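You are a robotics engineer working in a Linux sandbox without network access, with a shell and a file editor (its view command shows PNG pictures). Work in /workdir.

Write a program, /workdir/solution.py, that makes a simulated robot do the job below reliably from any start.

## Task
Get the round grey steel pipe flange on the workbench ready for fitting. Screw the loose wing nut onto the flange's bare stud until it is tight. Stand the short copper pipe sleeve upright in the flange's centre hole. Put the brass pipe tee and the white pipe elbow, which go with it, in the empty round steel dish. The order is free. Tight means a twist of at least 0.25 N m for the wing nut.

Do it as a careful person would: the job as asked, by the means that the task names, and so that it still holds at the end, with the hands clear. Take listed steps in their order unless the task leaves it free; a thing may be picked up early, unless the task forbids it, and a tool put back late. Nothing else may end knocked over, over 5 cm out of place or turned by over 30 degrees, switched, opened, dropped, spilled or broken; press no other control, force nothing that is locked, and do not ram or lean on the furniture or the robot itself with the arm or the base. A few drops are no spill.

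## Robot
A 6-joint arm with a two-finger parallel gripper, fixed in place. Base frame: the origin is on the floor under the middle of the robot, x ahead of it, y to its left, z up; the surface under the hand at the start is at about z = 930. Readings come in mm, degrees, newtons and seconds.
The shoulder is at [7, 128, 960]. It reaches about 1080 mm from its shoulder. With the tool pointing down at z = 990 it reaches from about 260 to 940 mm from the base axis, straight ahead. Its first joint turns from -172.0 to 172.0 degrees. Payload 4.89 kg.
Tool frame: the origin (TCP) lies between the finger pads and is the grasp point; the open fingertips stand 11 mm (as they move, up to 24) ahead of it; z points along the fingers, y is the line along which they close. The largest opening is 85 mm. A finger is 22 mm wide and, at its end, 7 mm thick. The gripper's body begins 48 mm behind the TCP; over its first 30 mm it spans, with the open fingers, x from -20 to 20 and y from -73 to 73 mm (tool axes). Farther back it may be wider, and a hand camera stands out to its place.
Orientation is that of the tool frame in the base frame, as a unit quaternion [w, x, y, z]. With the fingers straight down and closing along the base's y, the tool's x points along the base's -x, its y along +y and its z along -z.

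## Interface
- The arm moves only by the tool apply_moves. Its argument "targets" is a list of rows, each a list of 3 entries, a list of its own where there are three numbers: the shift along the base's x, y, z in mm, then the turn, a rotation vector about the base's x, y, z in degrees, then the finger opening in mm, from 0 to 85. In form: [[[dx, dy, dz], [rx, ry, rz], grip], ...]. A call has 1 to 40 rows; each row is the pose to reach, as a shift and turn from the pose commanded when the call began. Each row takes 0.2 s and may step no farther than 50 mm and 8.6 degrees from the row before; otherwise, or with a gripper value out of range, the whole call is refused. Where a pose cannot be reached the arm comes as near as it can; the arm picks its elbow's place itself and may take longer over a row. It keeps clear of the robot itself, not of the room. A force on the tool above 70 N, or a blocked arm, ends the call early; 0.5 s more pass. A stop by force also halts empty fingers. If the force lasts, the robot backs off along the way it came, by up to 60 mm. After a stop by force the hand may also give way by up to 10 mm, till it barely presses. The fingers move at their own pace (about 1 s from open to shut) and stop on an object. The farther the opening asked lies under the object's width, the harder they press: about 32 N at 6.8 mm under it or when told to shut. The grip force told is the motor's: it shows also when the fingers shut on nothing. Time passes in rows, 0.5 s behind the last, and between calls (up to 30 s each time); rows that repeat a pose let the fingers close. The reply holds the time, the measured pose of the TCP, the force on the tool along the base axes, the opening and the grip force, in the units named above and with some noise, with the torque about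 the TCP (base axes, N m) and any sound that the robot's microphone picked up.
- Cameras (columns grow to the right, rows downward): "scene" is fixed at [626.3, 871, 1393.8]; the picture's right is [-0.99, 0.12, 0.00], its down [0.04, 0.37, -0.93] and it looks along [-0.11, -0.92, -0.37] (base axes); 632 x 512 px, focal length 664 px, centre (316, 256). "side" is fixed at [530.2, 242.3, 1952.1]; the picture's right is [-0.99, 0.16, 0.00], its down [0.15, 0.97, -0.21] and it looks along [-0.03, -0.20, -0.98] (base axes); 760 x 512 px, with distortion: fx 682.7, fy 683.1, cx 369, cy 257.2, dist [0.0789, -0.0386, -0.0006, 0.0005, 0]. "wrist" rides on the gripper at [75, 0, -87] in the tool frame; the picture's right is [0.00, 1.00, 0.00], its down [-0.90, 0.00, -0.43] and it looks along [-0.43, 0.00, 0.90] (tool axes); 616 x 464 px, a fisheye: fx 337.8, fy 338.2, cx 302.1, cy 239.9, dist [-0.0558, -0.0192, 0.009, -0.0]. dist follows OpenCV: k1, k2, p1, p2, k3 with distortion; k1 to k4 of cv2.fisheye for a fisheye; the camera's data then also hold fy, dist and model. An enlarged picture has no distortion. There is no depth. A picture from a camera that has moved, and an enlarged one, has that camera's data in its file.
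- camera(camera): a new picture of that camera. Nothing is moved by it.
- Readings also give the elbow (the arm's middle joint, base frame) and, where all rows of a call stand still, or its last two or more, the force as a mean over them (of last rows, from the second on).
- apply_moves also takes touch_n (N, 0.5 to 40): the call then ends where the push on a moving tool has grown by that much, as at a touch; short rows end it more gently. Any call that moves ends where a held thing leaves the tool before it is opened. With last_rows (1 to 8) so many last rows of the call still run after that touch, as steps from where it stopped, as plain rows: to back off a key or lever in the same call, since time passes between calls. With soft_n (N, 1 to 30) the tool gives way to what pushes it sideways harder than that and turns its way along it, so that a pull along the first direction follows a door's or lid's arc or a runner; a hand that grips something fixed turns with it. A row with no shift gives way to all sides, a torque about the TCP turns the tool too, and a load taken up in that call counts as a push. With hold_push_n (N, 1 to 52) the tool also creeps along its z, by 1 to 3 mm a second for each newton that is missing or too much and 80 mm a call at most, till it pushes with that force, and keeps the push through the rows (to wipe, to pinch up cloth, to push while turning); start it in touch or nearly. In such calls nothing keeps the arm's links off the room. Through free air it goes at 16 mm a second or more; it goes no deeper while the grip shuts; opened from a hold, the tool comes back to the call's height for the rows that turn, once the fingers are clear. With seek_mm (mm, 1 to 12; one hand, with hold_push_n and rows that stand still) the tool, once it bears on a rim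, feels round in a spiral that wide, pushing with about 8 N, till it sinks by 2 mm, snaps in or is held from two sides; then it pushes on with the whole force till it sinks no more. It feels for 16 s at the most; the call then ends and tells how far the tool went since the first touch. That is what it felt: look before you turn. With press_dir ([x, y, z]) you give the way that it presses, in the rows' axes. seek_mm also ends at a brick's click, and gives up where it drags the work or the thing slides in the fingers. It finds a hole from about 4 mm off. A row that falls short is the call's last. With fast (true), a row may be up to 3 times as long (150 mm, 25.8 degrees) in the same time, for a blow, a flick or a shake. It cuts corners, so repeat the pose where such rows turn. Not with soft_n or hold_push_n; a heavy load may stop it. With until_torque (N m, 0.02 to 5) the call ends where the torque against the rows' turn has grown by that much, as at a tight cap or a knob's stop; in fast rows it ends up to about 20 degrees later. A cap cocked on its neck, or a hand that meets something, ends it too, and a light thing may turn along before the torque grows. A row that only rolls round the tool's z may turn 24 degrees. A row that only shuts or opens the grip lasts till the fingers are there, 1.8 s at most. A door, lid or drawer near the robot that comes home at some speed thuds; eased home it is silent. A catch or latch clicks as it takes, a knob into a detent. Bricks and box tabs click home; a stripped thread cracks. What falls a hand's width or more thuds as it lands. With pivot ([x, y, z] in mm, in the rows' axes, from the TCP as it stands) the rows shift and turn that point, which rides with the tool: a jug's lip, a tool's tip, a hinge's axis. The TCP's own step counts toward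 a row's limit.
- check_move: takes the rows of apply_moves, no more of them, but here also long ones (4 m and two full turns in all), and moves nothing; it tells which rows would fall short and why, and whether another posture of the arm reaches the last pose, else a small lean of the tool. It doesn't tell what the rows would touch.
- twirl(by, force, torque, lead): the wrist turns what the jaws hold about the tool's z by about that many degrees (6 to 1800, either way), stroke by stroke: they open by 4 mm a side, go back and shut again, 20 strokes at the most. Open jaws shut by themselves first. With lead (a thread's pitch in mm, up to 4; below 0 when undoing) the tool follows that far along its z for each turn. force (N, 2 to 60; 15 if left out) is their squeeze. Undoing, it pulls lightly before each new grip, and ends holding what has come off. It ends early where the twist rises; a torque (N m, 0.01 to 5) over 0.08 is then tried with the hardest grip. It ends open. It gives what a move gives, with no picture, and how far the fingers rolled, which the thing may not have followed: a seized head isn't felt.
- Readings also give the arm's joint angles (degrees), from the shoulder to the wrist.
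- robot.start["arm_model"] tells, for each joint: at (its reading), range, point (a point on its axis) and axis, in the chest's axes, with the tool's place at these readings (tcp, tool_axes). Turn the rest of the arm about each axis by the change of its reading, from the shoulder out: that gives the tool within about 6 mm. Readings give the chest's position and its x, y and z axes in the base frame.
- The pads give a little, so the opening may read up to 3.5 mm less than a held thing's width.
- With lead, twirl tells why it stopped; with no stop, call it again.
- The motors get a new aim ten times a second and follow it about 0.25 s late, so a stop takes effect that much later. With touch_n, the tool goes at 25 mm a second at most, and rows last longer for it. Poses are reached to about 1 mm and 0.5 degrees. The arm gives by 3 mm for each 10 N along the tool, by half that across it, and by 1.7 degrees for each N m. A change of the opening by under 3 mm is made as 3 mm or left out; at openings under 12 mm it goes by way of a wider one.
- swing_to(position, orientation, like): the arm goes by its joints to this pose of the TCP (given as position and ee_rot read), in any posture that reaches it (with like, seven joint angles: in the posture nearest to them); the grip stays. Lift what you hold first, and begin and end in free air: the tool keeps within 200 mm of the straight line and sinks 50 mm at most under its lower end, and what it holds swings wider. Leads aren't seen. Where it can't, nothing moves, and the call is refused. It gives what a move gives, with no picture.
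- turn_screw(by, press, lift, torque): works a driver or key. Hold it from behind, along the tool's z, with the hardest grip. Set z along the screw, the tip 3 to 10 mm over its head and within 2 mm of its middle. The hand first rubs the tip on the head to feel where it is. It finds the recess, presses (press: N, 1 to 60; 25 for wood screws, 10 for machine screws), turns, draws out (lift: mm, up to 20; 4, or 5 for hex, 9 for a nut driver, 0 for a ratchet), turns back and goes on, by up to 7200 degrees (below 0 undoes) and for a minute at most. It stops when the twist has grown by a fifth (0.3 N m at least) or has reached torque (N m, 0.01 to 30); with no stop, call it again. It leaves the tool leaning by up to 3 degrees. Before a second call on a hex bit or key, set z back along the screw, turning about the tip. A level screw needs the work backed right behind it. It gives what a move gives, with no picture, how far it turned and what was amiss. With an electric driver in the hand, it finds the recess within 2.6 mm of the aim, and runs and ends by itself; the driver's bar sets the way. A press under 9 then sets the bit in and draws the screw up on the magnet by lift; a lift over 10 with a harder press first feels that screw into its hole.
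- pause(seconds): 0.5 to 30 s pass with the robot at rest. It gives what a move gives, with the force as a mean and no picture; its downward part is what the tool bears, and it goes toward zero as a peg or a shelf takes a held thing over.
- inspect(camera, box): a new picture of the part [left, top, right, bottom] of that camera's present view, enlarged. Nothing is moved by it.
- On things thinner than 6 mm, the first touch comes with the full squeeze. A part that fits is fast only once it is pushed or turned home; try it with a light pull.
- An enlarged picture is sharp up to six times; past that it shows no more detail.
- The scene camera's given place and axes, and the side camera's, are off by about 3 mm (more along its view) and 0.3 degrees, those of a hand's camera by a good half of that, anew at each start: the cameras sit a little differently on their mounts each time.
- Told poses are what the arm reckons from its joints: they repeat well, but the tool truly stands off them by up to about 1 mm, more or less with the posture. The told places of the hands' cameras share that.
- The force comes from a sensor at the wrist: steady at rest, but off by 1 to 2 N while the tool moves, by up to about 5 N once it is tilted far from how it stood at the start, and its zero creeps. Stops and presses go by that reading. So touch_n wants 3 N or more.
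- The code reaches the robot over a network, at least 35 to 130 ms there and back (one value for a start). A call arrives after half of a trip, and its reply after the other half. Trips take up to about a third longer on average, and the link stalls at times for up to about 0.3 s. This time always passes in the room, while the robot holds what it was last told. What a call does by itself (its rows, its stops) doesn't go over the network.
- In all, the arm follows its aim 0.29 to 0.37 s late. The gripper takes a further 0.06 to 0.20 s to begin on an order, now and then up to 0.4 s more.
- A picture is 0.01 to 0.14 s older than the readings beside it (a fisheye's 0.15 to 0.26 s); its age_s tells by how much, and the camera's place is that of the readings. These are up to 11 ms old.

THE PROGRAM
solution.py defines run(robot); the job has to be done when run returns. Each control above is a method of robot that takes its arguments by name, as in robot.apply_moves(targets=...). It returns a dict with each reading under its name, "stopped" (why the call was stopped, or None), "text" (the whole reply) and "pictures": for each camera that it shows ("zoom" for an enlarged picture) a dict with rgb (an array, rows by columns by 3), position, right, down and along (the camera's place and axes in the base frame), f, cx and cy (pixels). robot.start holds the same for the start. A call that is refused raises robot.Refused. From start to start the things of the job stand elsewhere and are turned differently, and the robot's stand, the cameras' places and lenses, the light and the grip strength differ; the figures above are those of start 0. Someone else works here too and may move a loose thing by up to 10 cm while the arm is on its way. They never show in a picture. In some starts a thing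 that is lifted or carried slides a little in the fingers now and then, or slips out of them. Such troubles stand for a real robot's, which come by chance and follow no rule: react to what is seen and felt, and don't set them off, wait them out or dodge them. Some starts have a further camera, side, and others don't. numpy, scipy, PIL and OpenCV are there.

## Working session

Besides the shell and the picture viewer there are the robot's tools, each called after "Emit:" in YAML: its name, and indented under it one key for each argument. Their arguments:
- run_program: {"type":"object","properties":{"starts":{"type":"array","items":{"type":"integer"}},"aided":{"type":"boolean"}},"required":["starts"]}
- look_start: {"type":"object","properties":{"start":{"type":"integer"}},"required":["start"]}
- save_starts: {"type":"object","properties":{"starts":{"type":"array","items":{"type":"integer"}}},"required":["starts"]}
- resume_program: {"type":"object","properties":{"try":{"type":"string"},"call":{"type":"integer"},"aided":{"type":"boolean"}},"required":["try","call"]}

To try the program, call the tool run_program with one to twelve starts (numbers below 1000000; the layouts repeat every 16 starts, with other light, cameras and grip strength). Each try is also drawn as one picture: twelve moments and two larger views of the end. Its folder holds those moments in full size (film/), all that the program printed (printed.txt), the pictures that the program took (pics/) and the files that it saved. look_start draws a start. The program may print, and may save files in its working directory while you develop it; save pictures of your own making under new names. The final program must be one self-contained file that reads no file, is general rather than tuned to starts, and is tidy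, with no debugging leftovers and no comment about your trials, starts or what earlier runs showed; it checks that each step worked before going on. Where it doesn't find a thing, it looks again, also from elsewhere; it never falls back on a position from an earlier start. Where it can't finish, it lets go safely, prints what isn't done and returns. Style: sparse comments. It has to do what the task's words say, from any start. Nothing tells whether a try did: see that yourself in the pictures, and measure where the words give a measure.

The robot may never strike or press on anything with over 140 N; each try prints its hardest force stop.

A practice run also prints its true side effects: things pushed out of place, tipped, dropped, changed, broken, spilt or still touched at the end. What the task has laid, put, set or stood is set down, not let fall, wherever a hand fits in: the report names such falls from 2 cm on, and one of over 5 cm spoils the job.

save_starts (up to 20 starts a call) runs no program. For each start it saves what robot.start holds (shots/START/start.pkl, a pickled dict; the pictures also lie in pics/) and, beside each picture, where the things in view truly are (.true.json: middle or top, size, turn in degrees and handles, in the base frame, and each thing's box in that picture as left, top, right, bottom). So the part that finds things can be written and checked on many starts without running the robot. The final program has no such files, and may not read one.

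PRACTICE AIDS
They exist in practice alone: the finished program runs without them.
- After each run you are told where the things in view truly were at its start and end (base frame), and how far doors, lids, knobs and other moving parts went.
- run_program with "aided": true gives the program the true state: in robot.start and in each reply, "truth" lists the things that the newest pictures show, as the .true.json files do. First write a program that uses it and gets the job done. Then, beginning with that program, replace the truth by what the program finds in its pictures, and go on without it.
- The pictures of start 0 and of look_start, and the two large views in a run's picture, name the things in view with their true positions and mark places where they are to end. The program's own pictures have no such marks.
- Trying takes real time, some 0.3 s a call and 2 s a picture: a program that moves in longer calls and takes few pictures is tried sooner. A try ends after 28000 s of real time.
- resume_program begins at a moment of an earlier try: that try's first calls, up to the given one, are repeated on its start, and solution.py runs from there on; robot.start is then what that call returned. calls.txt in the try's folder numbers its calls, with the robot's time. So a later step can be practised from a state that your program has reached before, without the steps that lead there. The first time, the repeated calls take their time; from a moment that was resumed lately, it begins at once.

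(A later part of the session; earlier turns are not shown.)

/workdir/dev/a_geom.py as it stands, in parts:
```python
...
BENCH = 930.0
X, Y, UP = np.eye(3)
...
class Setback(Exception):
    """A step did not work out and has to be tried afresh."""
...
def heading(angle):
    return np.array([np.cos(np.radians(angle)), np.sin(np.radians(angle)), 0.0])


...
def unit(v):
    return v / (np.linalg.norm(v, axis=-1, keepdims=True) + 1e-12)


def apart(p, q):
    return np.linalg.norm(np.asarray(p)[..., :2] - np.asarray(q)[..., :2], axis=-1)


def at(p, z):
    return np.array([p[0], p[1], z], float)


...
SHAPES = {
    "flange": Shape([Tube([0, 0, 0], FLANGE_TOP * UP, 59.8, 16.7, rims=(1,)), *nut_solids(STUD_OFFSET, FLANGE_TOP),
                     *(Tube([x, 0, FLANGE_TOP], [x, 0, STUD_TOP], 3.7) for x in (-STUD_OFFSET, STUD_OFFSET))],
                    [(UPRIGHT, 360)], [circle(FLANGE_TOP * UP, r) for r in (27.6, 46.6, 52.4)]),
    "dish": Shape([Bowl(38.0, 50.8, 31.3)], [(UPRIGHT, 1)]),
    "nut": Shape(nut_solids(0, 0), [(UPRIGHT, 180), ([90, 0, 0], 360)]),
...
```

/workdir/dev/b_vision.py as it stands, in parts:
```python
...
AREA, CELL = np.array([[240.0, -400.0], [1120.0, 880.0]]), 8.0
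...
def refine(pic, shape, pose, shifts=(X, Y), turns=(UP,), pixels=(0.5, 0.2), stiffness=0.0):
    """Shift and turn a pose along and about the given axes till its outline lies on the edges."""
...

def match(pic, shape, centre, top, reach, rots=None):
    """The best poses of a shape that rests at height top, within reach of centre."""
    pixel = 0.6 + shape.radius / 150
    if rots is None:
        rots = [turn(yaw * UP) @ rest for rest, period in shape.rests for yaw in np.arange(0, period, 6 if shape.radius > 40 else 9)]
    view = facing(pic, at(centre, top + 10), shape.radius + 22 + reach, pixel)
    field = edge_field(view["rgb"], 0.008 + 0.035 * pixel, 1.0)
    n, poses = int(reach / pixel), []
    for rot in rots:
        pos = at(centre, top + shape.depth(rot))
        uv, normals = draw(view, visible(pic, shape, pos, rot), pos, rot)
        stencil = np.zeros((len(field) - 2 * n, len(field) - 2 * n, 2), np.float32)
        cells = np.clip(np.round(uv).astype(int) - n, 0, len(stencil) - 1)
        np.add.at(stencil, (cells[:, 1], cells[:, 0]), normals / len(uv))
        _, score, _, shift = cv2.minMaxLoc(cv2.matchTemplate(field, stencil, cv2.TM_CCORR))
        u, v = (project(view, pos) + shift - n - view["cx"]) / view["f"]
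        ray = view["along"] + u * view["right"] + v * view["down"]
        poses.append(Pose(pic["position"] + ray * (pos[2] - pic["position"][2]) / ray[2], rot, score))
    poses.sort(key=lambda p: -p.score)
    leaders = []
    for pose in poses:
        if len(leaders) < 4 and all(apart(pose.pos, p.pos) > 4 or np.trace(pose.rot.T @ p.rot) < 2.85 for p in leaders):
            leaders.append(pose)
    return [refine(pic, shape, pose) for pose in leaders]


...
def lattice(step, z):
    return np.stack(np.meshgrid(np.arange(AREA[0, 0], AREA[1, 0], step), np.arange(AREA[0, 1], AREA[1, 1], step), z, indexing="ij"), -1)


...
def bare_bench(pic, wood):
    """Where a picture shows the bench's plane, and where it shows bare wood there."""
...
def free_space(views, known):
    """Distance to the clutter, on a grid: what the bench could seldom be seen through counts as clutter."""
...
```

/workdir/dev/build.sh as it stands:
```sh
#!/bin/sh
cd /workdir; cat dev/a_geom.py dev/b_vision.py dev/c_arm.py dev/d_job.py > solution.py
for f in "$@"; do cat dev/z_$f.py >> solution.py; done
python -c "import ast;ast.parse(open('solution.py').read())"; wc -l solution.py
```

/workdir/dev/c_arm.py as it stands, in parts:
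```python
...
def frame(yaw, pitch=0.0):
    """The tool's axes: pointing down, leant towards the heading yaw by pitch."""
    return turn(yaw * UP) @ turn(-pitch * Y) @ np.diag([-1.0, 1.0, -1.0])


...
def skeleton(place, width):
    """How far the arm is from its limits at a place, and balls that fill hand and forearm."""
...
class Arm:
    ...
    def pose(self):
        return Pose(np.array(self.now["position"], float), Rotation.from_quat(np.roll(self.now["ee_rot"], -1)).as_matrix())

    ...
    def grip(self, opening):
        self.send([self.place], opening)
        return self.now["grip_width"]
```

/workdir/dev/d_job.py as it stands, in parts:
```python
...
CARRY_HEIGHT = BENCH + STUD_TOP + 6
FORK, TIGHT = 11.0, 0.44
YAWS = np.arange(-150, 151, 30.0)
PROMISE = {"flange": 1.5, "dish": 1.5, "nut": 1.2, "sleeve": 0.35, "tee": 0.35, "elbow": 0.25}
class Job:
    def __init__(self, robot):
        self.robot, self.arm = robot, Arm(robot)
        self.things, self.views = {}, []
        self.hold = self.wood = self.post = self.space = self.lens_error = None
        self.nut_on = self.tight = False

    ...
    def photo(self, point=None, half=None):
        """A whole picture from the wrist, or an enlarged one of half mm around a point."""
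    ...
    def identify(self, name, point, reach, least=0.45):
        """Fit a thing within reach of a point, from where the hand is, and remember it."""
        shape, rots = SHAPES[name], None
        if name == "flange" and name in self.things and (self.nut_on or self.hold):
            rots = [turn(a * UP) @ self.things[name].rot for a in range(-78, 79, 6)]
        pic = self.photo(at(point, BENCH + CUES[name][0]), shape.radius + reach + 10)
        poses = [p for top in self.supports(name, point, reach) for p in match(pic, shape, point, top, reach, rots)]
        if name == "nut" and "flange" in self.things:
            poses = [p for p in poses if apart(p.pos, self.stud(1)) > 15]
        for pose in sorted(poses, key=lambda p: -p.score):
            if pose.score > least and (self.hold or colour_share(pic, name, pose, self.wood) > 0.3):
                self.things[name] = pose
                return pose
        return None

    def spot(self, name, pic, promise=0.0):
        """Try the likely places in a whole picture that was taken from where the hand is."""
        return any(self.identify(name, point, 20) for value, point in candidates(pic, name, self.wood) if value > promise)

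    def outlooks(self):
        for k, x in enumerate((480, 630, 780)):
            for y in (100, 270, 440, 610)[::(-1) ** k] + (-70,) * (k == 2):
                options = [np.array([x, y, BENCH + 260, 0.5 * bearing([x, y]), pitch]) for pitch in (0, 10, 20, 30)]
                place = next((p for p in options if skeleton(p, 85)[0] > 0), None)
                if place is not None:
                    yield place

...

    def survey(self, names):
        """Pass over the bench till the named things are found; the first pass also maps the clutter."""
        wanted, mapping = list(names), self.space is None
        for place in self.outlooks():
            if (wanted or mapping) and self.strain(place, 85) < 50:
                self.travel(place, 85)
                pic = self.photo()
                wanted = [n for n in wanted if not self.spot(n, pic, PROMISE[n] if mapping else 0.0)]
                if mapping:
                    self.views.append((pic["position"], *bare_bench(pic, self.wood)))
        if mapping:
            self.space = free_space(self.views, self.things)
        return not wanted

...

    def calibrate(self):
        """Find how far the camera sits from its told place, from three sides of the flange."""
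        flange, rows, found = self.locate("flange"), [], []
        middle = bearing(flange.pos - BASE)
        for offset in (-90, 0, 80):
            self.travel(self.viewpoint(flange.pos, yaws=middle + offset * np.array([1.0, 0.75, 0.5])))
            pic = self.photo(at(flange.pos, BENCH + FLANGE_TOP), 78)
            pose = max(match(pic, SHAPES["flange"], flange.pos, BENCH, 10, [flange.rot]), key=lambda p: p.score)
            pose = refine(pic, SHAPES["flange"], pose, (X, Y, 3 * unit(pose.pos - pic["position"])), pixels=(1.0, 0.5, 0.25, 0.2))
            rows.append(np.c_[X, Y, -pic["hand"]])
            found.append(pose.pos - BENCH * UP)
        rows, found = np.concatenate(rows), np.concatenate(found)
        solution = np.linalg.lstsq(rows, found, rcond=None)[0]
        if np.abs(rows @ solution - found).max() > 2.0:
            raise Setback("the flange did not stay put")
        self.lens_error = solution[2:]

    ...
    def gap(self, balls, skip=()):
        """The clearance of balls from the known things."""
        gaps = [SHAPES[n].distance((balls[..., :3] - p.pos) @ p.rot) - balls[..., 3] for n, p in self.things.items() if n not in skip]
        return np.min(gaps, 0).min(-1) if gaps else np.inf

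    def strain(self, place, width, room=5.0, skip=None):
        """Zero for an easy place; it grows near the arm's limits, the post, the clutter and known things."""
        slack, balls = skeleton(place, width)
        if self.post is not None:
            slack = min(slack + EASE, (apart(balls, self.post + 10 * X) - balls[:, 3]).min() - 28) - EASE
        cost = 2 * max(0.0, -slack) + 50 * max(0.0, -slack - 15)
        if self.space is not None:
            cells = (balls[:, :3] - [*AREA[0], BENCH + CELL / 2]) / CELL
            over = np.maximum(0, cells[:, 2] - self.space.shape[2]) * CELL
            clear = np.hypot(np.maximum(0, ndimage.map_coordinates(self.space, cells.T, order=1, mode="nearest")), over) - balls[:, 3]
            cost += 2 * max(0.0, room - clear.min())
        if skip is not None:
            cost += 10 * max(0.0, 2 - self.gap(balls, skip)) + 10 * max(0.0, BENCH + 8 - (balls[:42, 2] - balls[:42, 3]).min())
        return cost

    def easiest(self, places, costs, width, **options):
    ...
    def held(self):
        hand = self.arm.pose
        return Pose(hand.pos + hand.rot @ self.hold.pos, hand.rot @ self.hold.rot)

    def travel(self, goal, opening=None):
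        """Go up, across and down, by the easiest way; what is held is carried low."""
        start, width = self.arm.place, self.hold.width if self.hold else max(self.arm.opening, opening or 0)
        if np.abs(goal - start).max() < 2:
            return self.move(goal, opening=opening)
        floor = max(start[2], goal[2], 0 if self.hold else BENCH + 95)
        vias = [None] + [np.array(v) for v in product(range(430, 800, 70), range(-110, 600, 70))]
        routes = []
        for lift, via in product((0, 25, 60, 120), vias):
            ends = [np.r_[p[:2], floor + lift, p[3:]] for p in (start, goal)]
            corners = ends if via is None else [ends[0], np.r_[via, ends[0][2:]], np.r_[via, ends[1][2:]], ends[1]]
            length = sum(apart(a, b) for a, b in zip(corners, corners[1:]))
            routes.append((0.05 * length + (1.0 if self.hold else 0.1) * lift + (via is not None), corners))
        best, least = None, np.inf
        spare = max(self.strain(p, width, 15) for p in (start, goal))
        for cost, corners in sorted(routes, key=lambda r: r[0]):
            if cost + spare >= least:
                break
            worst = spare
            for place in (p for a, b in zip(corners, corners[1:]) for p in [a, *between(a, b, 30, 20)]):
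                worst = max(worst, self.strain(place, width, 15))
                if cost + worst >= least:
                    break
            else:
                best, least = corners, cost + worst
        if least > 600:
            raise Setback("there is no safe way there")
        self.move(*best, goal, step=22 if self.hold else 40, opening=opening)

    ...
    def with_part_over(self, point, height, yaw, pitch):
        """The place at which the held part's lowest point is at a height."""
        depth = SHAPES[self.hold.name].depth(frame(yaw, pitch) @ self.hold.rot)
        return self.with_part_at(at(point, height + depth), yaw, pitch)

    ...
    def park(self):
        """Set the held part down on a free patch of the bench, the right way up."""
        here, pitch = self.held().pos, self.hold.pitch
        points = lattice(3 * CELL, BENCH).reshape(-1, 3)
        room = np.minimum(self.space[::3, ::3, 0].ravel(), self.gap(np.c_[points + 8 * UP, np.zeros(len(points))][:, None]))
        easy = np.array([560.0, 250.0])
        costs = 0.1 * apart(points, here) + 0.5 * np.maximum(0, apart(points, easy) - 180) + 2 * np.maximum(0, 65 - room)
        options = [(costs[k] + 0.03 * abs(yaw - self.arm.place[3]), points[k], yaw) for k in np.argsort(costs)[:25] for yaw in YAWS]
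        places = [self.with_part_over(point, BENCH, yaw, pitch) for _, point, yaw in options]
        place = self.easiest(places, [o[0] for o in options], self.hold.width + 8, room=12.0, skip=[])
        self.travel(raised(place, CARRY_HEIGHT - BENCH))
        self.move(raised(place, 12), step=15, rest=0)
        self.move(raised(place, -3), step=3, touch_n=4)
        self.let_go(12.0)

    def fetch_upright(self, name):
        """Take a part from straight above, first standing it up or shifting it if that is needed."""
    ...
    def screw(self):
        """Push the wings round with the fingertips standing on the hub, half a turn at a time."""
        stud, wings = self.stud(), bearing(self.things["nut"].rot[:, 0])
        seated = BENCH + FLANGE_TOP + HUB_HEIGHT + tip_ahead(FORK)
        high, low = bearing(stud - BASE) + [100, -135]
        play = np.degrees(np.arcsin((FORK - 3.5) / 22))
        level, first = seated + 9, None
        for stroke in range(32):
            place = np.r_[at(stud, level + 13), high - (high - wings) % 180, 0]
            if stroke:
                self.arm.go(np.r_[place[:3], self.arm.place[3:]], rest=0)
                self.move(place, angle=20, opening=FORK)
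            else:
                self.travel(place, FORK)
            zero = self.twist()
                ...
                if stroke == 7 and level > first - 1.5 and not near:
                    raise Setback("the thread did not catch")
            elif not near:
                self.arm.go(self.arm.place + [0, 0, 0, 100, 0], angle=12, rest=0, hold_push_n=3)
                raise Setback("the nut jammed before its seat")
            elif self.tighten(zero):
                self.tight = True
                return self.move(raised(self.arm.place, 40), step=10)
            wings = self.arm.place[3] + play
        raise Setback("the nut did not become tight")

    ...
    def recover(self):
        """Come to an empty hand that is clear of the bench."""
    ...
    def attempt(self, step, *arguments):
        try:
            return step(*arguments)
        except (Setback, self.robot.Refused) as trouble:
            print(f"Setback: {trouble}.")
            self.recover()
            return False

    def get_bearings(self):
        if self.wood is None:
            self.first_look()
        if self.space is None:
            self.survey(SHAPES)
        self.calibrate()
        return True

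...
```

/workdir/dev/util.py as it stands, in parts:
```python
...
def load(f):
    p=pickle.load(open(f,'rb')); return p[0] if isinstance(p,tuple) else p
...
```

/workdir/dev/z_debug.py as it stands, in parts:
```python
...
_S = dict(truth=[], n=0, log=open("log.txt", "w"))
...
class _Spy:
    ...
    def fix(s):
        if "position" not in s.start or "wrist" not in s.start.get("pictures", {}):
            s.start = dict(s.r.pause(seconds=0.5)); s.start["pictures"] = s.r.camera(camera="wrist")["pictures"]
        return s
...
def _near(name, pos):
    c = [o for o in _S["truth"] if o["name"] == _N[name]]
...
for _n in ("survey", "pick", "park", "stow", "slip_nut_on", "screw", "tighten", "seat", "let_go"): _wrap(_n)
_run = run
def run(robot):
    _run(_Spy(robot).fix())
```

View /workdir/runs/017_start2/film.png

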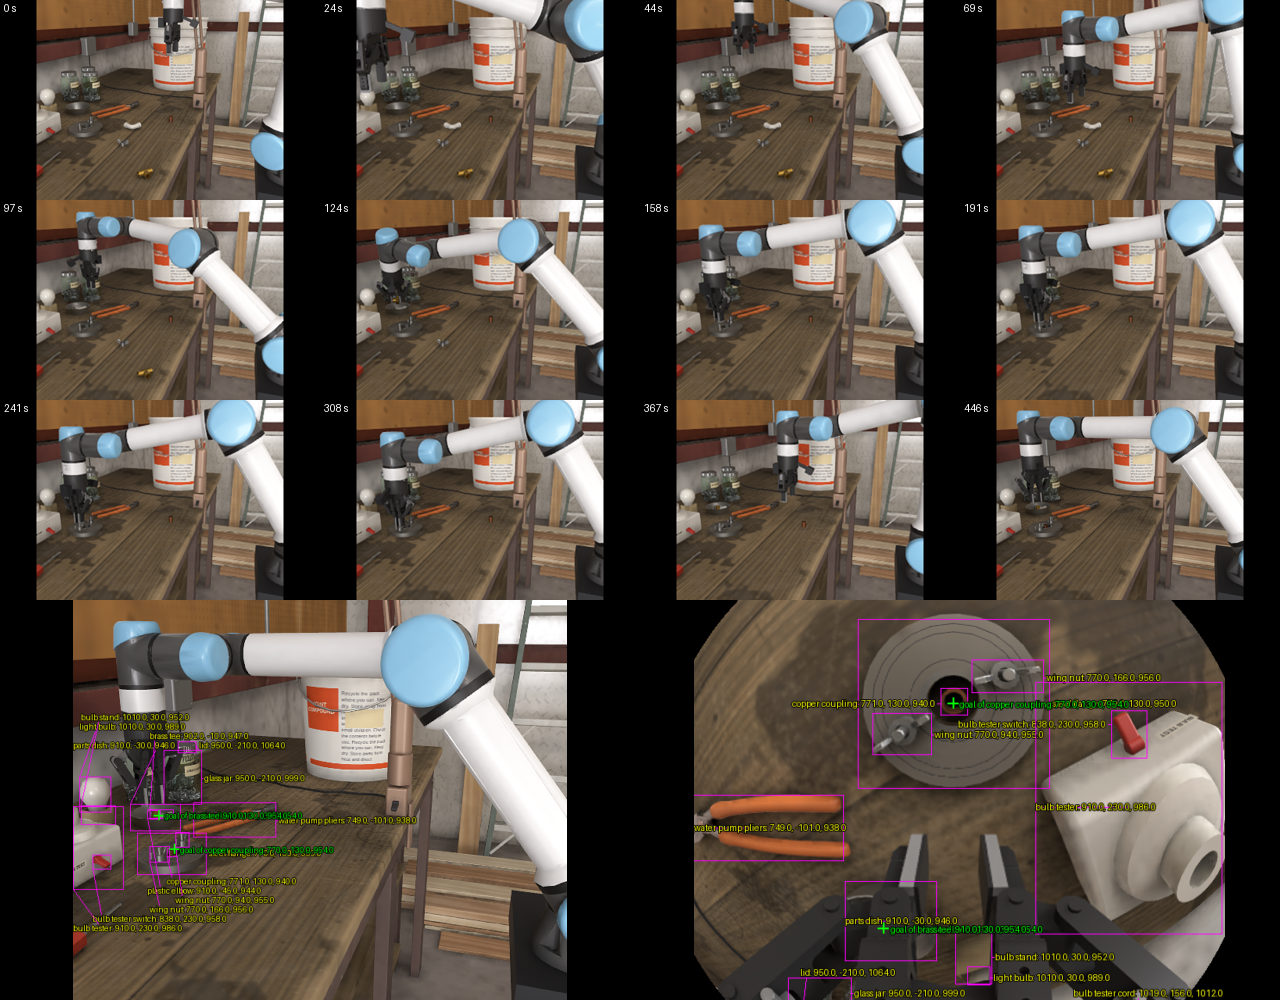

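```bash
cd /workdir; python - <<'E'
s=open('dev/b_vision.py').read()
s=s.replace('''def match(pic, shape, centre, top, reach, rots=None):''','''def refine_distance(pic, shape, pose):
    return refine(pic, shape, pose, (X, Y, 3 * unit(pose.pos - pic["position"])), pixels=(1.0, 0.5, 0.25, 0.2))


def match(pic, shape, centre, top, reach, rots=None):''')
open('dev/b_vision.py','w').write(s)

s=open('dev/d_job.py').read()
s=s.replace('''        if name == "nut" and "flange" in self.things:
            poses =''','''        if name in ("flange", "dish") and self.lens_error is None:
            poses = [p._replace(score=refine_distance(pic, shape, p).score) for p in poses]
        if name == "nut" and "flange" in self.things:
            poses =''')
s=s.replace('''            pose = refine(pic, SHAPES["flange"], pose, (X, Y, 3 * unit(pose.pos - pic["position"])), pixels=(1.0, 0.5, 0.25, 0.2))
''','''            pose = refine_distance(pic, SHAPES["flange"], pose)
''')
a=s.index('    def survey(self, names):'); b=s.index('    def calibrate(self):')
s=s[:a]+'''    def survey(self):
        """Pass over the bench, finding the things and mapping the clutter."""
        views = []
        for place in self.outlooks():
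            self.travel(place, 85)
            pic = self.photo()
            views.append((pic["position"], *bare_bench(pic, self.wood)))
            for name in SHAPES:
                if name not in self.things:
                    self.spot(name, pic, PROMISE[name])
        self.space = free_space(views, self.things)

    def viewpoint(self, point, yaws=YAWS):
        places = [np.r_[at(point, BENCH + 12) - frame(yaw, pitch) @ [60, 0, 105], yaw, pitch]
                  for yaw in yaws for pitch in (0, 12, 24, 36, -15)]
        return self.easiest(places, [abs(p[4]) + 0.1 * abs(p[3]) for p in places], 85)

    def look_at(self, name):
        self.travel(self.viewpoint(self.things[name].pos), 85)
        return self.identify(name, self.things[name].pos, 20)

    def locate(self, name):
        """Look closely at a thing; if it is not where it was, look around, and then over the whole bench."""
        last = self.things[name].pos if name in self.things else self.arm.place
        if name in self.things and (self.look_at(name) or self.spot(name, self.photo()) and self.look_at(name)):
            return self.things[name]
        for place in sorted(self.outlooks(), key=lambda p: apart(p[:3] + 60 * heading(p[3]), last)):
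            self.travel(place, 85)
            if self.spot(name, self.photo()) and self.look_at(name):
                return self.things[name]
        raise Setback(f"the {name} was not found")

'''+s[b:]
s=s.replace('''                place = next((p for p in options if skeleton(p, 85)[0] > 0), None)
                if place is not None:
''','''                place = next((p for p in options if skeleton(p, 85)[0] > 0), None)
                if place is not None and self.strain(place, 85) < 50:
''')
s=s.replace("self.things, self.views = {}, []","self.things = {}")
s=s.replace("self.survey(SHAPES)","self.survey()")
s=s.replace("self.viewpoint(flange.pos, yaws=middle + offset * np.array([1.0, 0.75, 0.5]))","self.viewpoint(flange.pos, middle + offset * np.array([1.0, 0.75, 0.5]))")
open('dev/d_job.py','w').write(s)
s=open('dev/z_debug.py').read()
s=s.replace('''_run = run
''','''_run = run
_att = Job.attempt
def _attempt(self, *a):
    if self.robot.calls > 650: raise SystemError("too long")
    return _att(self, *a)
Job.attempt = _attempt
''')
open('dev/z_debug.py','w').write(s)
E
dev/build.sh debug; python -c "
import json;print(json.load(open('shots/3/pics/000_wrist.true.json'))[:2] if isinstance(json.load(open('shots/3/pics/000_wrist.true.json')),list) else json.load(open('shots/3/pics/000_wrist.true.json')))" | cut -c1-700
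```

```text
1131 solution.py
{'time_s': 0.0, 'things': [{'name': 'steel flange', 'centre': [637.0, 249.0, 950.0], 'size': [120.0, 114.0, 40.0], 'yaw': -120.0, 'tilt': 0, 'foot_top_z': [930.0, 970.0], 'box': [162, 392, 223, 440]}, {'name': 'copper coupling', 'centre': [527.0, 345.0, 940.0], 'size': [16.0, 15.0, 21.0], 'yaw': -98.0, 'tilt': 0, 'foot_top_z': [930.0, 951.0], 'box': [221, 380, 236, 396]}, {'name': 'plastic elbow', 'centre': [421.0, 103.0, 940.0], 'size': [50.0, 48.0, 24.0], 'yaw': 105.0, 'tilt': 0, 'foot_top_z': [928.0, 952.0], 'box': [70, 306, 94, 339]}, {'name': 'parts dish', 'centre': [810.0, 20.0, 946.0], 'size': [104.0, 101.0, 31.0], 'yaw': -180.0, 'tilt': 0, 'foot_top_z': [930.0, 961.0], 'box': [102, 4
```

Emit:
run_program:
  starts: [1,5,6,7,9,10]
  aided: true

```text
start 1: the program ran to its end; ended at 398 s after 206 calls; force stops 0; side effects: none; picture: runs/018_start1/film.png
truly, at the start (base frame, mm): steel flange middle [691.0, 163.0, 950.0], turned -162.0 degrees; copper coupling middle [433.0, 180.0, 940.0], turned 22.0 degrees; plastic elbow middle [388.0, 79.0, 940.0], turned -144.0 degrees; parts dish middle [860.0, 20.0, 946.0], turned 180.0 degrees; brass tee middle [404.0, 412.0, 938.0], turned -160.0 degrees; drafting lamp post middle [387.0, -220.0, 1198.0], turned to 0.0 degrees (shut -60.0, open 60.0); drafting lamp switch middle [375.0, -172.0, 960.0], turned to -0.0 degrees (shut 0.0, open 50.0); wing nut middle [657.0, 151.0, 955.0], turned -162.0 degrees; water pump pliers middle [699.0, -51.0, 938.0], turned -120.0 degrees; wing nut middle [540.0, 250.0, 940.0], turned 180.0 degrees
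truly, at the end (base frame, mm): steel flange middle [691.0, 163.0, 950.0], turned -162.0 degrees; copper coupling middle [691.0, 163.0, 940.0], turned 27.0 degrees; plastic elbow middle [863.0, 3.0, 944.0], turned 136.0 degrees; parts dish middle [863.0, 22.0, 946.0], turned -179.0 degrees; brass tee middle [869.0, 38.0, 942.0], turned -124.0 degrees; wing nut middle [725.0, 174.0, 956.0], turned -153.0 degrees; wing nut middle [656.0, 152.0, 955.0], turned -162.0 degrees; bulb tester switch middle [789.0, 280.0, 958.0], turned to -0.0 degrees (shut 0.0, open 50.0); bulb tester middle [860.0, 280.0, 986.0], turned -90.0 degrees; water pump pliers middle [699.0, -51.0, 938.0], turned -120.0 degrees; light bulb middle [960.0, 80.0, 989.0], turned 180.0 degrees; bulb tester cord middle [970.0, 206.0, 1012.0]; bulb stand middle [960.0, 80.0, 952.0], turned 180.0 degrees; bulb tester plug middle [1001.0, 200.0, 1168.0], turned -90.0 degrees; lid middle [900.0, -160.0, 1064.0], turned -100.0 degrees; glass jar middle [900.0, -160.0, 999.0], turned -100.0 degrees
truly, parts that move: drafting lamp post turns from -60 (shut) to 60 (open) degrees: 0 at the start, 0 to 0 on the way, 0 at the end; drafting lamp switch turns from 0 (shut) to 50 (open) degrees: -0 at the start, -0 to -0 on the way, -0 at the end; bulb tester switch turns from 0 (shut) to 50 (open) degrees: -0 at the start, -0 to -0 on the way, -0 at the end; right wood screw slides from 0 (shut) to 20 (open) mm: 0 at the start, 0 to 0 on the way, 0 at the end; middle wood screw slides from 0 (shut) to 20 (open) mm: 0 at the start, 0 to 0 on the way, 0 at the end; left wood screw slides from 0 (shut) to 20 (open) mm: 0 at the start, 0 to 0 on the way, 0 at the end; cordless screwdriver bit turns from 0 (shut) to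 360 (open) degrees: -0 at the start, -0 to -0 on the way, -0 at the end; right nail slides from 0 (shut) to 26 (open) mm: 0 at the start, 0 to 0 on the way, 0 at the end
Setback: the elbow has moved.
All done.

start 5: the program ran to its end; ended at 414 s after 190 calls; force stops 0; side effects: none; picture: runs/018_start5/film.png
truly, at the start (base frame, mm): steel flange middle [704.0, 234.0, 950.0], turned -64.0 degrees; copper coupling middle [372.0, 217.0, 940.0], turned 72.0 degrees; plastic elbow middle [377.0, 123.0, 940.0], turned -94.0 degrees; parts dish middle [860.0, 20.0, 946.0], turned 180.0 degrees; brass tee middle [535.0, 555.0, 938.0], turned -161.0 degrees; wing nut middle [540.0, 250.0, 940.0], turned 180.0 degrees; drafting lamp post middle [387.0, -220.0, 1198.0], turned to 0.0 degrees (shut -60.0, open 60.0); drafting lamp switch middle [375.0, -172.0, 960.0], turned to -0.0 degrees (shut 0.0, open 50.0)
truly, at the end (base frame, mm): steel flange middle [704.0, 234.0, 950.0], turned -64.0 degrees; copper coupling middle [704.0, 234.0, 940.0], turned 8.0 degrees; plastic elbow middle [861.0, 34.0, 944.0], turned -41.0 degrees; parts dish middle [862.0, 16.0, 946.0], turned -179.0 degrees; brass tee middle [871.0, -2.0, 946.0], turned -60.0 degrees; wing nut middle [720.0, 201.0, 955.0], turned -64.0 degrees; wing nut middle [688.0, 266.0, 956.0], turned -56.0 degrees; bulb tester switch middle [789.0, 280.0, 958.0], turned to -0.0 degrees (shut 0.0, open 50.0); bulb tester middle [860.0, 280.0, 986.0], turned -90.0 degrees; water pump pliers middle [699.0, -51.0, 938.0], turned -120.0 degrees; bulb tester cord middle [970.0, 206.0, 1012.0]; light bulb middle [960.0, 80.0, 989.0], turned 180.0 degrees; bulb stand middle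 [960.0, 80.0, 952.0], turned 180.0 degrees; bulb tester plug middle [1001.0, 200.0, 1168.0], turned -90.0 degrees; cross-head screwdriver middle [680.0, 460.0, 942.0], turned -85.0 degrees; lid middle [900.0, -160.0, 1064.0], turned -100.0 degrees
truly, parts that move: drafting lamp post turns from -60 (shut) to 60 (open) degrees: 0 at the start, 0 to 0 on the way, 0 at the end; drafting lamp switch turns from 0 (shut) to 50 (open) degrees: -0 at the start, -0 to -0 on the way, -0 at the end; bulb tester switch turns from 0 (shut) to 50 (open) degrees: -0 at the start, -0 to -0 on the way, -0 at the end; right wood screw slides from 0 (shut) to 20 (open) mm: 0 at the start, 0 to 0 on the way, 0 at the end; middle wood screw slides from 0 (shut) to 20 (open) mm: 0 at the start, 0 to 0 on the way, 0 at the end; left wood screw slides from 0 (shut) to 20 (open) mm: 0 at the start, 0 to 0 on the way, 0 at the end; cordless screwdriver bit turns from 0 (shut) to 360 (open) degrees: -0 at the start, -0 to -0 on the way, -0 at the end; right nail slides from 0 (shut) to 26 (open) mm: 0 at the start, 0 to 0 on the way, 0 at the end
All done.

start 6: the program ran to its end; ended at 357 s after 189 calls; force stops 0; side effects: none; picture: runs/018_start6/film.png
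truly, at the start (base frame, mm): steel flange middle [690.0, 159.0, 950.0], turned 70.0 degrees; copper coupling middle [437.0, 99.0, 940.0], turned -66.0 degrees; plastic elbow middle [423.0, -22.0, 940.0], turned 127.0 degrees; parts dish middle [860.0, 20.0, 946.0], turned -180.0 degrees; brass tee middle [494.0, 190.0, 938.0], turned -141.0 degrees; drafting lamp post middle [387.0, -220.0, 1198.0], turned to 0.0 degrees (shut -60.0, open 60.0); wing nut middle [540.0, 250.0, 940.0], turned -180.0 degrees; wing nut middle [703.0, 193.0, 955.0], turned 70.0 degrees; drafting lamp switch middle [375.0, -171.0, 960.0], turned to -0.0 degrees (shut 0.0, open 50.0); water pump pliers middle [699.0, -51.0, 938.0], turned -120.0 degrees
truly, at the end (base frame, mm): steel flange middle [690.0, 159.0, 950.0], turned 70.0 degrees; copper coupling middle [691.0, 160.0, 940.0], turned -4.0 degrees; plastic elbow middle [859.0, 2.0, 945.0], turned 136.0 degrees; parts dish middle [859.0, 21.0, 946.0], turned -180.0 degrees; brass tee middle [852.0, 37.0, 943.0], turned 128.0 degrees; wing nut middle [703.0, 193.0, 955.0], turned 70.0 degrees; wing nut middle [678.0, 125.0, 956.0], turned 78.0 degrees; bulb tester switch middle [788.0, 280.0, 958.0], turned to -0.0 degrees (shut 0.0, open 50.0); bulb tester middle [860.0, 280.0, 986.0], turned -90.0 degrees; bulb tester cord middle [969.0, 206.0, 1012.0]; light bulb middle [960.0, 80.0, 989.0], turned 180.0 degrees; water pump pliers middle [699.0, -51.0, 938.0], turned -120.0 degrees; bulb stand middle [960.0, 80.0, 952.0], turned -180.0 degrees; bulb tester plug middle [1001.0, 200.0, 1168.0], turned -90.0 degrees; lid middle [900.0, -160.0, 1064.0], turned -100.0 degrees; glass jar middle [900.0, -160.0, 999.0], turned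 -100.0 degrees
truly, parts that move: drafting lamp post turns from -60 (shut) to 60 (open) degrees: 0 at the start, 0 to 0 on the way, 0 at the end; drafting lamp switch turns from 0 (shut) to 50 (open) degrees: -0 at the start, -0 to -0 on the way, -0 at the end; bulb tester switch turns from 0 (shut) to 50 (open) degrees: -0 at the start, -0 to -0 on the way, -0 at the end; right wood screw slides from 0 (shut) to 20 (open) mm: 0 at the start, 0 to 0 on the way, 0 at the end; middle wood screw slides from 0 (shut) to 20 (open) mm: 0 at the start, 0 to 0 on the way, 0 at the end; left wood screw slides from 0 (shut) to 20 (open) mm: 0 at the start, 0 to 0 on the way, 0 at the end; cordless screwdriver bit turns from 0 (shut) to 360 (open) degrees: -0 at the start, -0 to -0 on the way, -0 at the end; right nail slides from 0 (shut) to 26 (open) mm: 0 at the start, 0 to 0 on the way, 0 at the end
All done.

start 7: the program ran to its end; ended at 450 s after 208 calls; force stops 0; side effects: none; picture: runs/018_start7/film.png
truly, at the start (base frame, mm): steel flange middle [691.0, 213.0, 950.0], turned -44.0 degrees; copper coupling middle [518.0, 32.0, 940.0], turned 102.0 degrees; plastic elbow middle [377.0, -59.0, 940.0], turned 6.0 degrees; parts dish middle [864.0, 39.0, 946.0], turned 93.0 degrees; brass tee middle [485.0, 263.0, 938.0], turned -68.0 degrees; wing nut middle [540.0, 250.0, 940.0], turned 180.0 degrees; wing nut middle [717.0, 188.0, 955.0], turned -44.0 degrees
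truly, at the end (base frame, mm): steel flange middle [691.0, 213.0, 950.0], turned -44.0 degrees; copper coupling middle [691.0, 213.0, 940.0], turned 69.0 degrees; plastic elbow middle [875.0, 47.0, 944.0], turned 90.0 degrees; parts dish middle [864.0, 40.0, 946.0], turned 92.0 degrees; brass tee middle [848.0, 33.0, 943.0], turned 29.0 degrees; wing nut middle [716.0, 188.0, 955.0], turned -44.0 degrees; wing nut middle [665.0, 238.0, 956.0], turned -36.0 degrees; bulb tester switch middle [789.0, 280.0, 958.0], turned to -0.0 degrees (shut 0.0, open 50.0); bulb tester middle [860.0, 280.0, 986.0], turned -90.0 degrees; water pump pliers middle [699.0, -51.0, 938.0], turned -120.0 degrees; bulb tester cord middle [970.0, 206.0, 1012.0]; light bulb middle [960.0, 80.0, 989.0], turned 180.0 degrees; bulb stand middle [960.0, 80.0, 952.0], turned 180.0 degrees; cross-head screwdriver middle [680.0, 460.0, 942.0], turned -85.0 degrees; glass jar middle [900.0, -160.0, 999.0], turned -100.0 degrees; lid middle [1000.0, -130.0, 1064.0], turned -100.0 degrees
truly, parts that move: drafting lamp post turns from -60 (shut) to 60 (open) degrees: 0 at the start, 0 to 0 on the way, 0 at the end; drafting lamp switch turns from 0 (shut) to 50 (open) degrees: -0 at the start, -0 to -0 on the way, -0 at the end; bulb tester switch turns from 0 (shut) to 50 (open) degrees: -0 at the start, -0 to -0 on the way, -0 at the end; right wood screw slides from 0 (shut) to 20 (open) mm: 0 at the start, 0 to 0 on the way, 0 at the end; middle wood screw slides from 0 (shut) to 20 (open) mm: 0 at the start, 0 to 0 on the way, 0 at the end; left wood screw slides from 0 (shut) to 20 (open) mm: 0 at the start, 0 to 0 on the way, 0 at the end; cordless screwdriver bit turns from 0 (shut) to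 360 (open) degrees: -0 at the start, -0 to -0 on the way, -0 at the end; right nail slides from 0 (shut) to 26 (open) mm: 0 at the start, 0 to 0 on the way, 0 at the end
Setback: the elbow has moved.
All done.

start 9: the program ran to its end; ended at 414 s after 199 calls; force stops 0; side effects: none; picture: runs/018_start9/film.png
truly, at the start (base frame, mm): steel flange middle [702.0, 208.0, 950.0], turned -70.0 degrees; copper coupling middle [693.0, 310.0, 940.0], turned -27.0 degrees; plastic elbow middle [547.0, -128.0, 940.0], turned 109.0 degrees; parts dish middle [855.0, 85.0, 946.0], turned -92.0 degrees; brass tee middle [563.0, 556.0, 938.0], turned -64.0 degrees; drafting lamp post middle [387.0, -220.0, 1198.0], turned to 0.0 degrees (shut -60.0, open 60.0); drafting lamp switch middle [375.0, -172.0, 960.0], turned to -0.0 degrees (shut 0.0, open 50.0); joint compound pail bail middle [575.0, -493.0, 1177.0], turned to -0.0 degrees (shut 0.0, open 248.0)
truly, at the end (base frame, mm): steel flange middle [702.0, 208.0, 950.0], turned -70.0 degrees; copper coupling middle [702.0, 208.0, 940.0], turned -104.0 degrees; plastic elbow middle [855.0, 66.0, 944.0], turned 136.0 degrees; parts dish middle [855.0, 85.0, 946.0], turned -92.0 degrees; brass tee middle [842.0, 102.0, 945.0], turned -20.0 degrees; wing nut middle [714.0, 174.0, 955.0], turned -70.0 degrees; wing nut middle [690.0, 242.0, 956.0], turned -64.0 degrees; bulb tester switch middle [789.0, 280.0, 958.0], turned to -0.0 degrees (shut 0.0, open 50.0); bulb tester middle [860.0, 280.0, 986.0], turned -90.0 degrees; water pump pliers middle [699.0, -51.0, 938.0], turned -120.0 degrees; light bulb middle [960.0, 80.0, 989.0], turned 180.0 degrees; bulb tester cord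 middle [970.0, 206.0, 1012.0]; bulb stand middle [960.0, 80.0, 952.0], turned 180.0 degrees; bulb tester plug middle [1001.0, 200.0, 1168.0], turned -90.0 degrees; lid middle [900.0, -160.0, 1064.0], turned -100.0 degrees; glass jar middle [900.0, -160.0, 999.0], turned -100.0 degrees
truly, parts that move: drafting lamp post turns from -60 (shut) to 60 (open) degrees: 0 at the start, 0 to 0 on the way, 0 at the end; drafting lamp switch turns from 0 (shut) to 50 (open) degrees: -0 at the start, -0 to -0 on the way, -0 at the end; joint compound pail bail turns from 0 (shut) to 248 (open) degrees: -0 at the start, -0 to -0 on the way, -0 at the end; bulb tester switch turns from 0 (shut) to 50 (open) degrees: -0 at the start, -0 to -0 on the way, -0 at the end; right wood screw slides from 0 (shut) to 20 (open) mm: 0 at the start, 0 to 0 on the way, 0 at the end; middle wood screw slides from 0 (shut) to 20 (open) mm: 0 at the start, 0 to 0 on the way, 0 at the end; left wood screw slides from 0 (shut) to 20 (open) mm: 0 at the start, 0 to 0 on the way, 0 at the end; cordless screwdriver bit turns from 0 (shut) to 360 (open) degrees: -0 at the start, -0 to -0 on the way, -0 at the end
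Setback: the fingers missed the nut's hub.
All done.

start 10: the program ran to its end; ended at 429 s after 205 calls; force stops 0; side effects: none; picture: runs/018_start10/film.png
truly, at the start (base frame, mm): steel flange middle [695.0, 217.0, 950.0], turned 136.0 degrees; copper coupling middle [420.0, -35.0, 940.0], turned -38.0 degrees; plastic elbow middle [457.0, 229.0, 940.0], turned 88.0 degrees; parts dish middle [855.0, 44.0, 946.0], turned -1.0 degrees; brass tee middle [396.0, 227.0, 938.0], turned 82.0 degrees; drafting lamp post middle [387.0, -220.0, 1198.0], turned to 0.0 degrees (shut -60.0, open 60.0); drafting lamp switch middle [375.0, -171.0, 960.0], turned to -0.0 degrees (shut 0.0, open 50.0); joint compound pail bail middle [575.0, -493.0, 1177.0], turned to -0.0 degrees (shut 0.0, open 248.0)
truly, at the end (base frame, mm): steel flange middle [695.0, 217.0, 950.0], turned 136.0 degrees; copper coupling middle [695.0, 218.0, 940.0], turned -79.0 degrees; plastic elbow middle [855.0, 27.0, 944.0], turned 133.0 degrees; parts dish middle [856.0, 46.0, 946.0], turned -1.0 degrees; brass tee middle [863.0, 62.0, 942.0], turned -128.0 degrees; wing nut middle [721.0, 192.0, 956.0], turned -177.0 degrees; bulb tester switch middle [788.0, 280.0, 958.0], turned to -0.0 degrees (shut 0.0, open 50.0); wing nut middle [669.0, 242.0, 955.0], turned 136.0 degrees; bulb tester middle [860.0, 280.0, 986.0], turned -90.0 degrees; bulb tester cord middle [969.0, 206.0, 1012.0]; light bulb middle [960.0, 80.0, 989.0], turned 180.0 degrees; bulb stand middle [960.0, 80.0, 952.0], turned -180.0 degrees; bulb tester plug middle [1001.0, 200.0, 1168.0], turned -90.0 degrees; water pump pliers middle [699.0, -51.0, 938.0], turned -120.0 degrees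; cross-head screwdriver middle [680.0, 460.0, 942.0], turned -85.0 degrees; cordless screwdriver bit middle [941.0, 540.0, 964.0], turned to -0.0 degrees (shut 0.0, open 360.0)
truly, parts that move: drafting lamp post turns from -60 (shut) to 60 (open) degrees: 0 at the start, 0 to 0 on the way, 0 at the end; drafting lamp switch turns from 0 (shut) to 50 (open) degrees: -0 at the start, -0 to -0 on the way, -0 at the end; joint compound pail bail turns from 0 (shut) to 248 (open) degrees: -0 at the start, -0 to -0 on the way, -0 at the end; bulb tester switch turns from 0 (shut) to 50 (open) degrees: -0 at the start, -0 to -0 on the way, -0 at the end; right wood screw slides from 0 (shut) to 20 (open) mm: 0 at the start, 0 to 0 on the way, 0 at the end; middle wood screw slides from 0 (shut) to 20 (open) mm: 0 at the start, 0 to 0 on the way, 0 at the end; left wood screw slides from 0 (shut) to 20 (open) mm: 0 at the start, 0 to 0 on the way, 0 at the end; cordless screwdriver bit turns from 0 (shut) to 360 (open) degrees: -0 at the start, -0 to -0 on the way, -0 at the end
Setback: the fingers missed the nut's hub.
All done.
```

```bash
cd /workdir; for s in 9 10; do echo == $s; grep -B14 -A10 "!! screw" runs/018_start$s/log.txt | cut -c1-150; done; for s in 1 5 6 7 9 10; do echo $s $(grep "lens" runs/018_start$s/log.txt) $(grep "hold=[34]" runs/018_start$s/log.txt | sed 's/.*Tz \([-0-9.]*\).*/\1/'); done
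```

```text
== 9
   #117 t238 hold=5 unti=0.12 [689.7 241.8 984.4] F [-1.1 -0.9  4.5] Tz 0.03 w 11.6  yaw -114 
   #120 t244 touc=4 [689.7 241.  984.7] F [-0.3 -0.6  0.1] Tz -0.01 w 10.9 R 7: touch yaw 86 
   #121 t250 hold=5 unti=0.12 [689.6 241.8 983.9] F [-0.2  2.6  4.2] Tz 0.02 w 11.6  yaw -114 
   #124 t256 touc=4 [690.5 241.3 984. ] F [ 0.3 -0.2  0.3] Tz 0.00 w 10.9 R 8: touch yaw 86 
   #125 t261 hold=5 unti=0.12 [689.7 241.4 983.3] F [-2.8  0.7  4.1] Tz 0.04 w 11.6  yaw -114 
   #128 t267 touc=4 [690.5 241.2 983.5] F [ 0.4 -0.6  0.7] Tz 0.00 w 10.9 R 7: touch yaw 86 
   #129 t272 hold=5 unti=0.12 [690.  241.9 982.8] F [-0.7 -1.   4.4] Tz 0.02 w 11.6  yaw -114 
   #132 t278 touc=4 [689.9 241.5 982.8] F [-0.6 -0.6  0.5] Tz 0.00 w 10.9 R 7: touch yaw 86 
   #133 t286 hold=12 unti=0.12 [689.8 241.9 982. ] F [ 1.2  1.7 12. ] Tz 0.02 w 11.2  yaw -114 
   #136 t292 touc=4 [690.6 241.5 982.1] F [ 0.2 -0.4  0.5] Tz 0.02 w 10.9 R 7: touch yaw 86 
   #137 t298 hold=12 unti=0.12 [689.8 241.2 981.7] F [-1.3 -0.7 12.2] Tz 0.05 w 10.9  yaw -114 
   #140 t304 touc=4 [689.9 241.5 981.7] F [-0.3 -0.6  0.3] Tz 0.01 w 10.9 R 7: touch yaw 86 
   #141 t310 hold=12 unti=0.12 [689.8 241.8 980.9] F [-1.4 -0.3 12.6] Tz 0.03 w 10.9  yaw -114 
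   #144 t316 touc=4 [690.5 241.5 990. ] F [ 0.1 -0.3  0.8] Tz 0.01 w 10.9 R 4: touch yaw 86 
  !! screw the fingers missed the nut's hub
  id p042 nut OK [690.2 241.9 945. ] yaw 58 up 1.0 s 0.51 c 0.98 err [ 0.2 -0.1] tilt 0
  id p043 flange OK [702.4 207.9 930. ] yaw -70 up 1.0 s 0.72 c 0.97 err [ 0.4 -0.1] tilt 0
  id p044 nut OK [690.  241.5 945. ] yaw 58 up 1.0 s 0.51 c 0.98 err [ 0.  -0.5] tilt 0
  id p045 flange OK [702.2 207.7 930. ] yaw -70 up 1.0 s 0.70 c 0.98 err [ 0.2 -0.3] tilt 0
#152 t331 screw
   #154 t339 touc=4 [689.5 240.7 980.8] F [-0.1 -0.5  0.7] Tz 0.01 w 11.6 R 10: touch yaw 58 
   #155 t344 hold=12 unti=0.12 [689.9 241.6 980.6] F [0.4 0.5 0.6] Tz 0.17 w 10.0 R 18: the torque grew by the amount asked; the com yaw -69 
#155 t344 tighten
   #156 t344  [689.8 241.6 980.6] F [-0.2 -0.4 -0.2] Tz -0.01 w 10.4 R 2: the held thing left the tool; the commanded p yaw -55 
   #158 t347 hold=34.0 [689.9 241.7 980.4] F [-4.8 -1.  31.3] Tz -0.02 w 7.7  yaw -55 
== 10
   #123 t249 hold=5 unti=0.12 [720.9 192.5 984.7] F [-0.7  0.   4.5] Tz 0.04 w 11.3  yaw -119 
   #126 t255 touc=4 [721.3 192.1 984.8] F [-0.4 -0.6  0.6] Tz 0.03 w 10.9 R 7: touch yaw 81 
   #127 t259 hold=5 unti=0.12 [721.  191.9 984. ] F [-0.8  0.4  6.7] Tz 0.08 w 11.3  yaw -119 
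   #130 t265 touc=4 [721.1 192.8 984.1] F [ 0.  -0.3  0.8] Tz 0.05 w 10.9 R 7: touch yaw 81 
   #131 t269 hold=5 unti=0.12 [721.  192.4 983.5] F [-0.8  0.3  4.4] Tz 0.05 w 11.3  yaw -119 
   #134 t276 touc=4 [720.9 192.5 983.4] F [-0.5 -0.5  1.1] Tz 0.02 w 10.9 R 7: touch yaw 81 
   #135 t282 hold=5 unti=0.12 [721.2 192.7 983.1] F [-0.4 -0.9  4. ] Tz 0.06 w 11.3  yaw -119 
   #138 t288 touc=4 [721.6 192.9 982.8] F [-0.1 -0.2  0.8] Tz 0.05 w 10.9 R 7: touch yaw 81 
   #139 t294 hold=12 unti=0.12 [720.9 191.7 982.3] F [-3.5 -3.6 12.4] Tz 0.05 w 10.5  yaw -118 
   #142 t300 touc=4 [721.  191.9 982.5] F [ 0.1 -0.4  1.3] Tz 0.05 w 10.9 R 7: touch yaw 81 
   #143 t305 hold=12 unti=0.12 [720.6 192.1 981.5] F [-2.9 -0.9 12. ] Tz 0.07 w 10.9  yaw -118 
   #146 t311 touc=4 [720.8 192.4 981.7] F [-0.2 -0.3  0.6] Tz 0.06 w 10.9 R 7: touch yaw 81 
   #147 t318 hold=12 unti=0.12 [720.8 192.3 981.1] F [-2.7 -0.2 12.1] Tz 0.08 w 10.9  yaw -119 
   #150 t323 touc=4 [720.7 192.7 990. ] F [-0.2 -0.2  0.4] Tz 0.00 w 10.9 R 4: touch yaw 81 
  !! screw the fingers missed the nut's hub
  id p043 nut OK [720.8 192.  945. ] yaw 59 up 1.0 s 0.52 c 0.98 err [-0.2  0. ] tilt 0
  id p044 flange OK [694.8 217.6 930. ] yaw 136 up 1.0 s 0.72 c 0.92 err [-0.2  0.6] tilt 0
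  id p045 nut OK [721.  192.1 945. ] yaw 59 up 1.0 s 0.52 c 0.98 err [-0.   0.1] tilt 0
  id p046 flange OK [694.9 217.3 930. ] yaw 136 up 1.0 s 0.76 c 0.89 err [-0.1  0.3] tilt 0
#158 t341 screw
   #160 t351 touc=4 [720.6 192.6 981.1] F [0.3 0.1 0.5] Tz 0.05 w 10.9 R 10: touch yaw 59 
   #161 t353 hold=12 unti=0.12 [721.4 192.4 981.2] F [-0.9 -0.2  0. ] Tz 0.04 w 10.9 R 10: the torque grew by the amount asked; the com yaw -3 
#161 t353 tighten
   #164 t357 hold=34.0 [721.2 192.3 981.1] F [-5.6 -0.4 31.5] Tz 0.03 w 7.4  yaw 12 
   #165 t358 hold=34.0 [721.4 192.3 981. ] F [-5.3 -0.7 33.3] Tz 0.11 w 7.4  yaw 10 
1 lens [ 1.9 -0.4 -4.5] post [ 383.3 -217.7 960. ] 0.01 0.07 0.05 0.18 0.28 0.33 0.40 0.51 0.06
5 lens [ 1. -1.6 0.1] post [ 384.2 -219.4 960. ] -0.01 0.05 0.06 0.05 0.24 0.37 0.46 0.05
6 lens [ 0.8 -0.5 -2.4] post [ 360. -200.9 960. ] 0.00 0.07 0.06 0.05 0.17 0.29 0.35 0.45 0.11
7 lens [ 1.7 0.9 -3.7] post [ 366.6 -196.2 960. ] 0.01 0.05 0.05 0.10 0.27 0.31 0.38 0.46 0.09
9 lens [ 0.3 0.2 -1.1] post [ 355. -199.8 960. ] -0.02 0.09 0.09 0.23 0.30 0.34 0.42 0.51 0.03
10 lens [ 1.7 0.8 -3.3] post [ 366.4 -197.7 960. ] 0.03 0.11 0.10 0.16 0.32 0.37 0.39 0.50 0.00
```

```bash
cd /workdir; python - <<'E'
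s=open('dev/d_job.py').read()
s=s.replace('''        play = np.degrees(np.arcsin((FORK - 3.5) / 22))
''','')
s=s.replace("wings = self.arm.place[3] + play","wings = self.arm.place[3] + 7")
s=s.replace('''    def strain(self, place, width''','''    def room(self, points):
        """How far points on the bench are from its edges and from all that stands on it."""
        clutter = ndimage.map_coordinates(self.space[..., 0], (points[:, :2] - AREA[0]).T / CELL, order=1, mode="nearest")
        return np.min([clutter] + [apart(points, p.pos) - SHAPES[n].radius for n, p in self.things.items()], 0)

    def strain(self, place, width''')
s=s.replace('''            length = sum(apart(a, b) for a, b in zip(corners, corners[1:]))
            routes.append((0.05 * length + (1.0 if self.hold else 0.1) * lift + (via is not None), corners))
''','''            cost = (1.0 if self.hold else 0.1) * lift + (via is not None)
            for a, b in zip(corners, corners[1:]):
                crowded = (self.room(np.linspace(a, b, 20)) < 30).mean() if self.hold else 0.0
                cost += (0.05 + 0.12 * crowded) * apart(a, b)
            routes.append((cost, corners))
''')
s=s.replace('''"""Go up, across and down, by the easiest way; what is held is carried low."""''','''"""Go up, across and down, by the easiest way; what is held is carried low and over bare bench."""''')
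s=s.replace('''        room = np.minimum(self.space[::3, ::3, 0].ravel(), self.gap(np.c_[points + 8 * UP, np.zeros(len(points))][:, None]))
        easy = np.array([560.0, 250.0])
        costs = 0.1 * apart(points, here) + 0.5 * np.maximum(0, apart(points, easy) - 180) + 2 * np.maximum(0, 65 - room)
''','''        costs = 0.1 * apart(points, here) + 0.5 * np.maximum(0, apart(points, [560, 250]) - 180) + 2 * np.maximum(0, 65 - self.room(points))
''')
open('dev/d_job.py','w').write(s)
E
cat > dev/z_test.py <<'E'


def run(robot):
    job = Job(_Spy(robot).fix()); arm = job.arm
    job.get_bearings()
    rng = np.random.default_rng(int(job.things["flange"].pos[0]))
    def tr(name):
        o = _near(name, job.things[name].pos); return o and (np.array(o["centre"]), o["tilt"], o["yaw"])
    for name in ["sleeve", "nut"] * 4:
        try:
            job.locate(name); job.fetch_upright(name)
            P = lattice(3 * CELL, BENCH).reshape(-1, 3); P = P[(job.room(P) > 70) & (apart(P, [560, 250]) < 260)]
            p = P[rng.integers(len(P))]
            job.travel(job.with_part_over(p, CARRY_HEIGHT, rng.uniform(-60, 60), rng.uniform(15, 45) * rng.choice([-1, 1])))
            job.things[name], job.hold = job.held(), None
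            arm.grip(40); robot.pause(seconds=2); job.recover()
            ok = job.attempt(job.locate, name)
            print(name, "dropped", tr(name), "found" if ok else "LOST", ok and "up %.1f" % ok.rot[2, 2], "p", _S["n"])
        except Setback as e:
            print(name, "SETBACK", e, "p", _S["n"]); job.recover()
E
dev/build.sh debug test
```

```text
1156 solution.py
```

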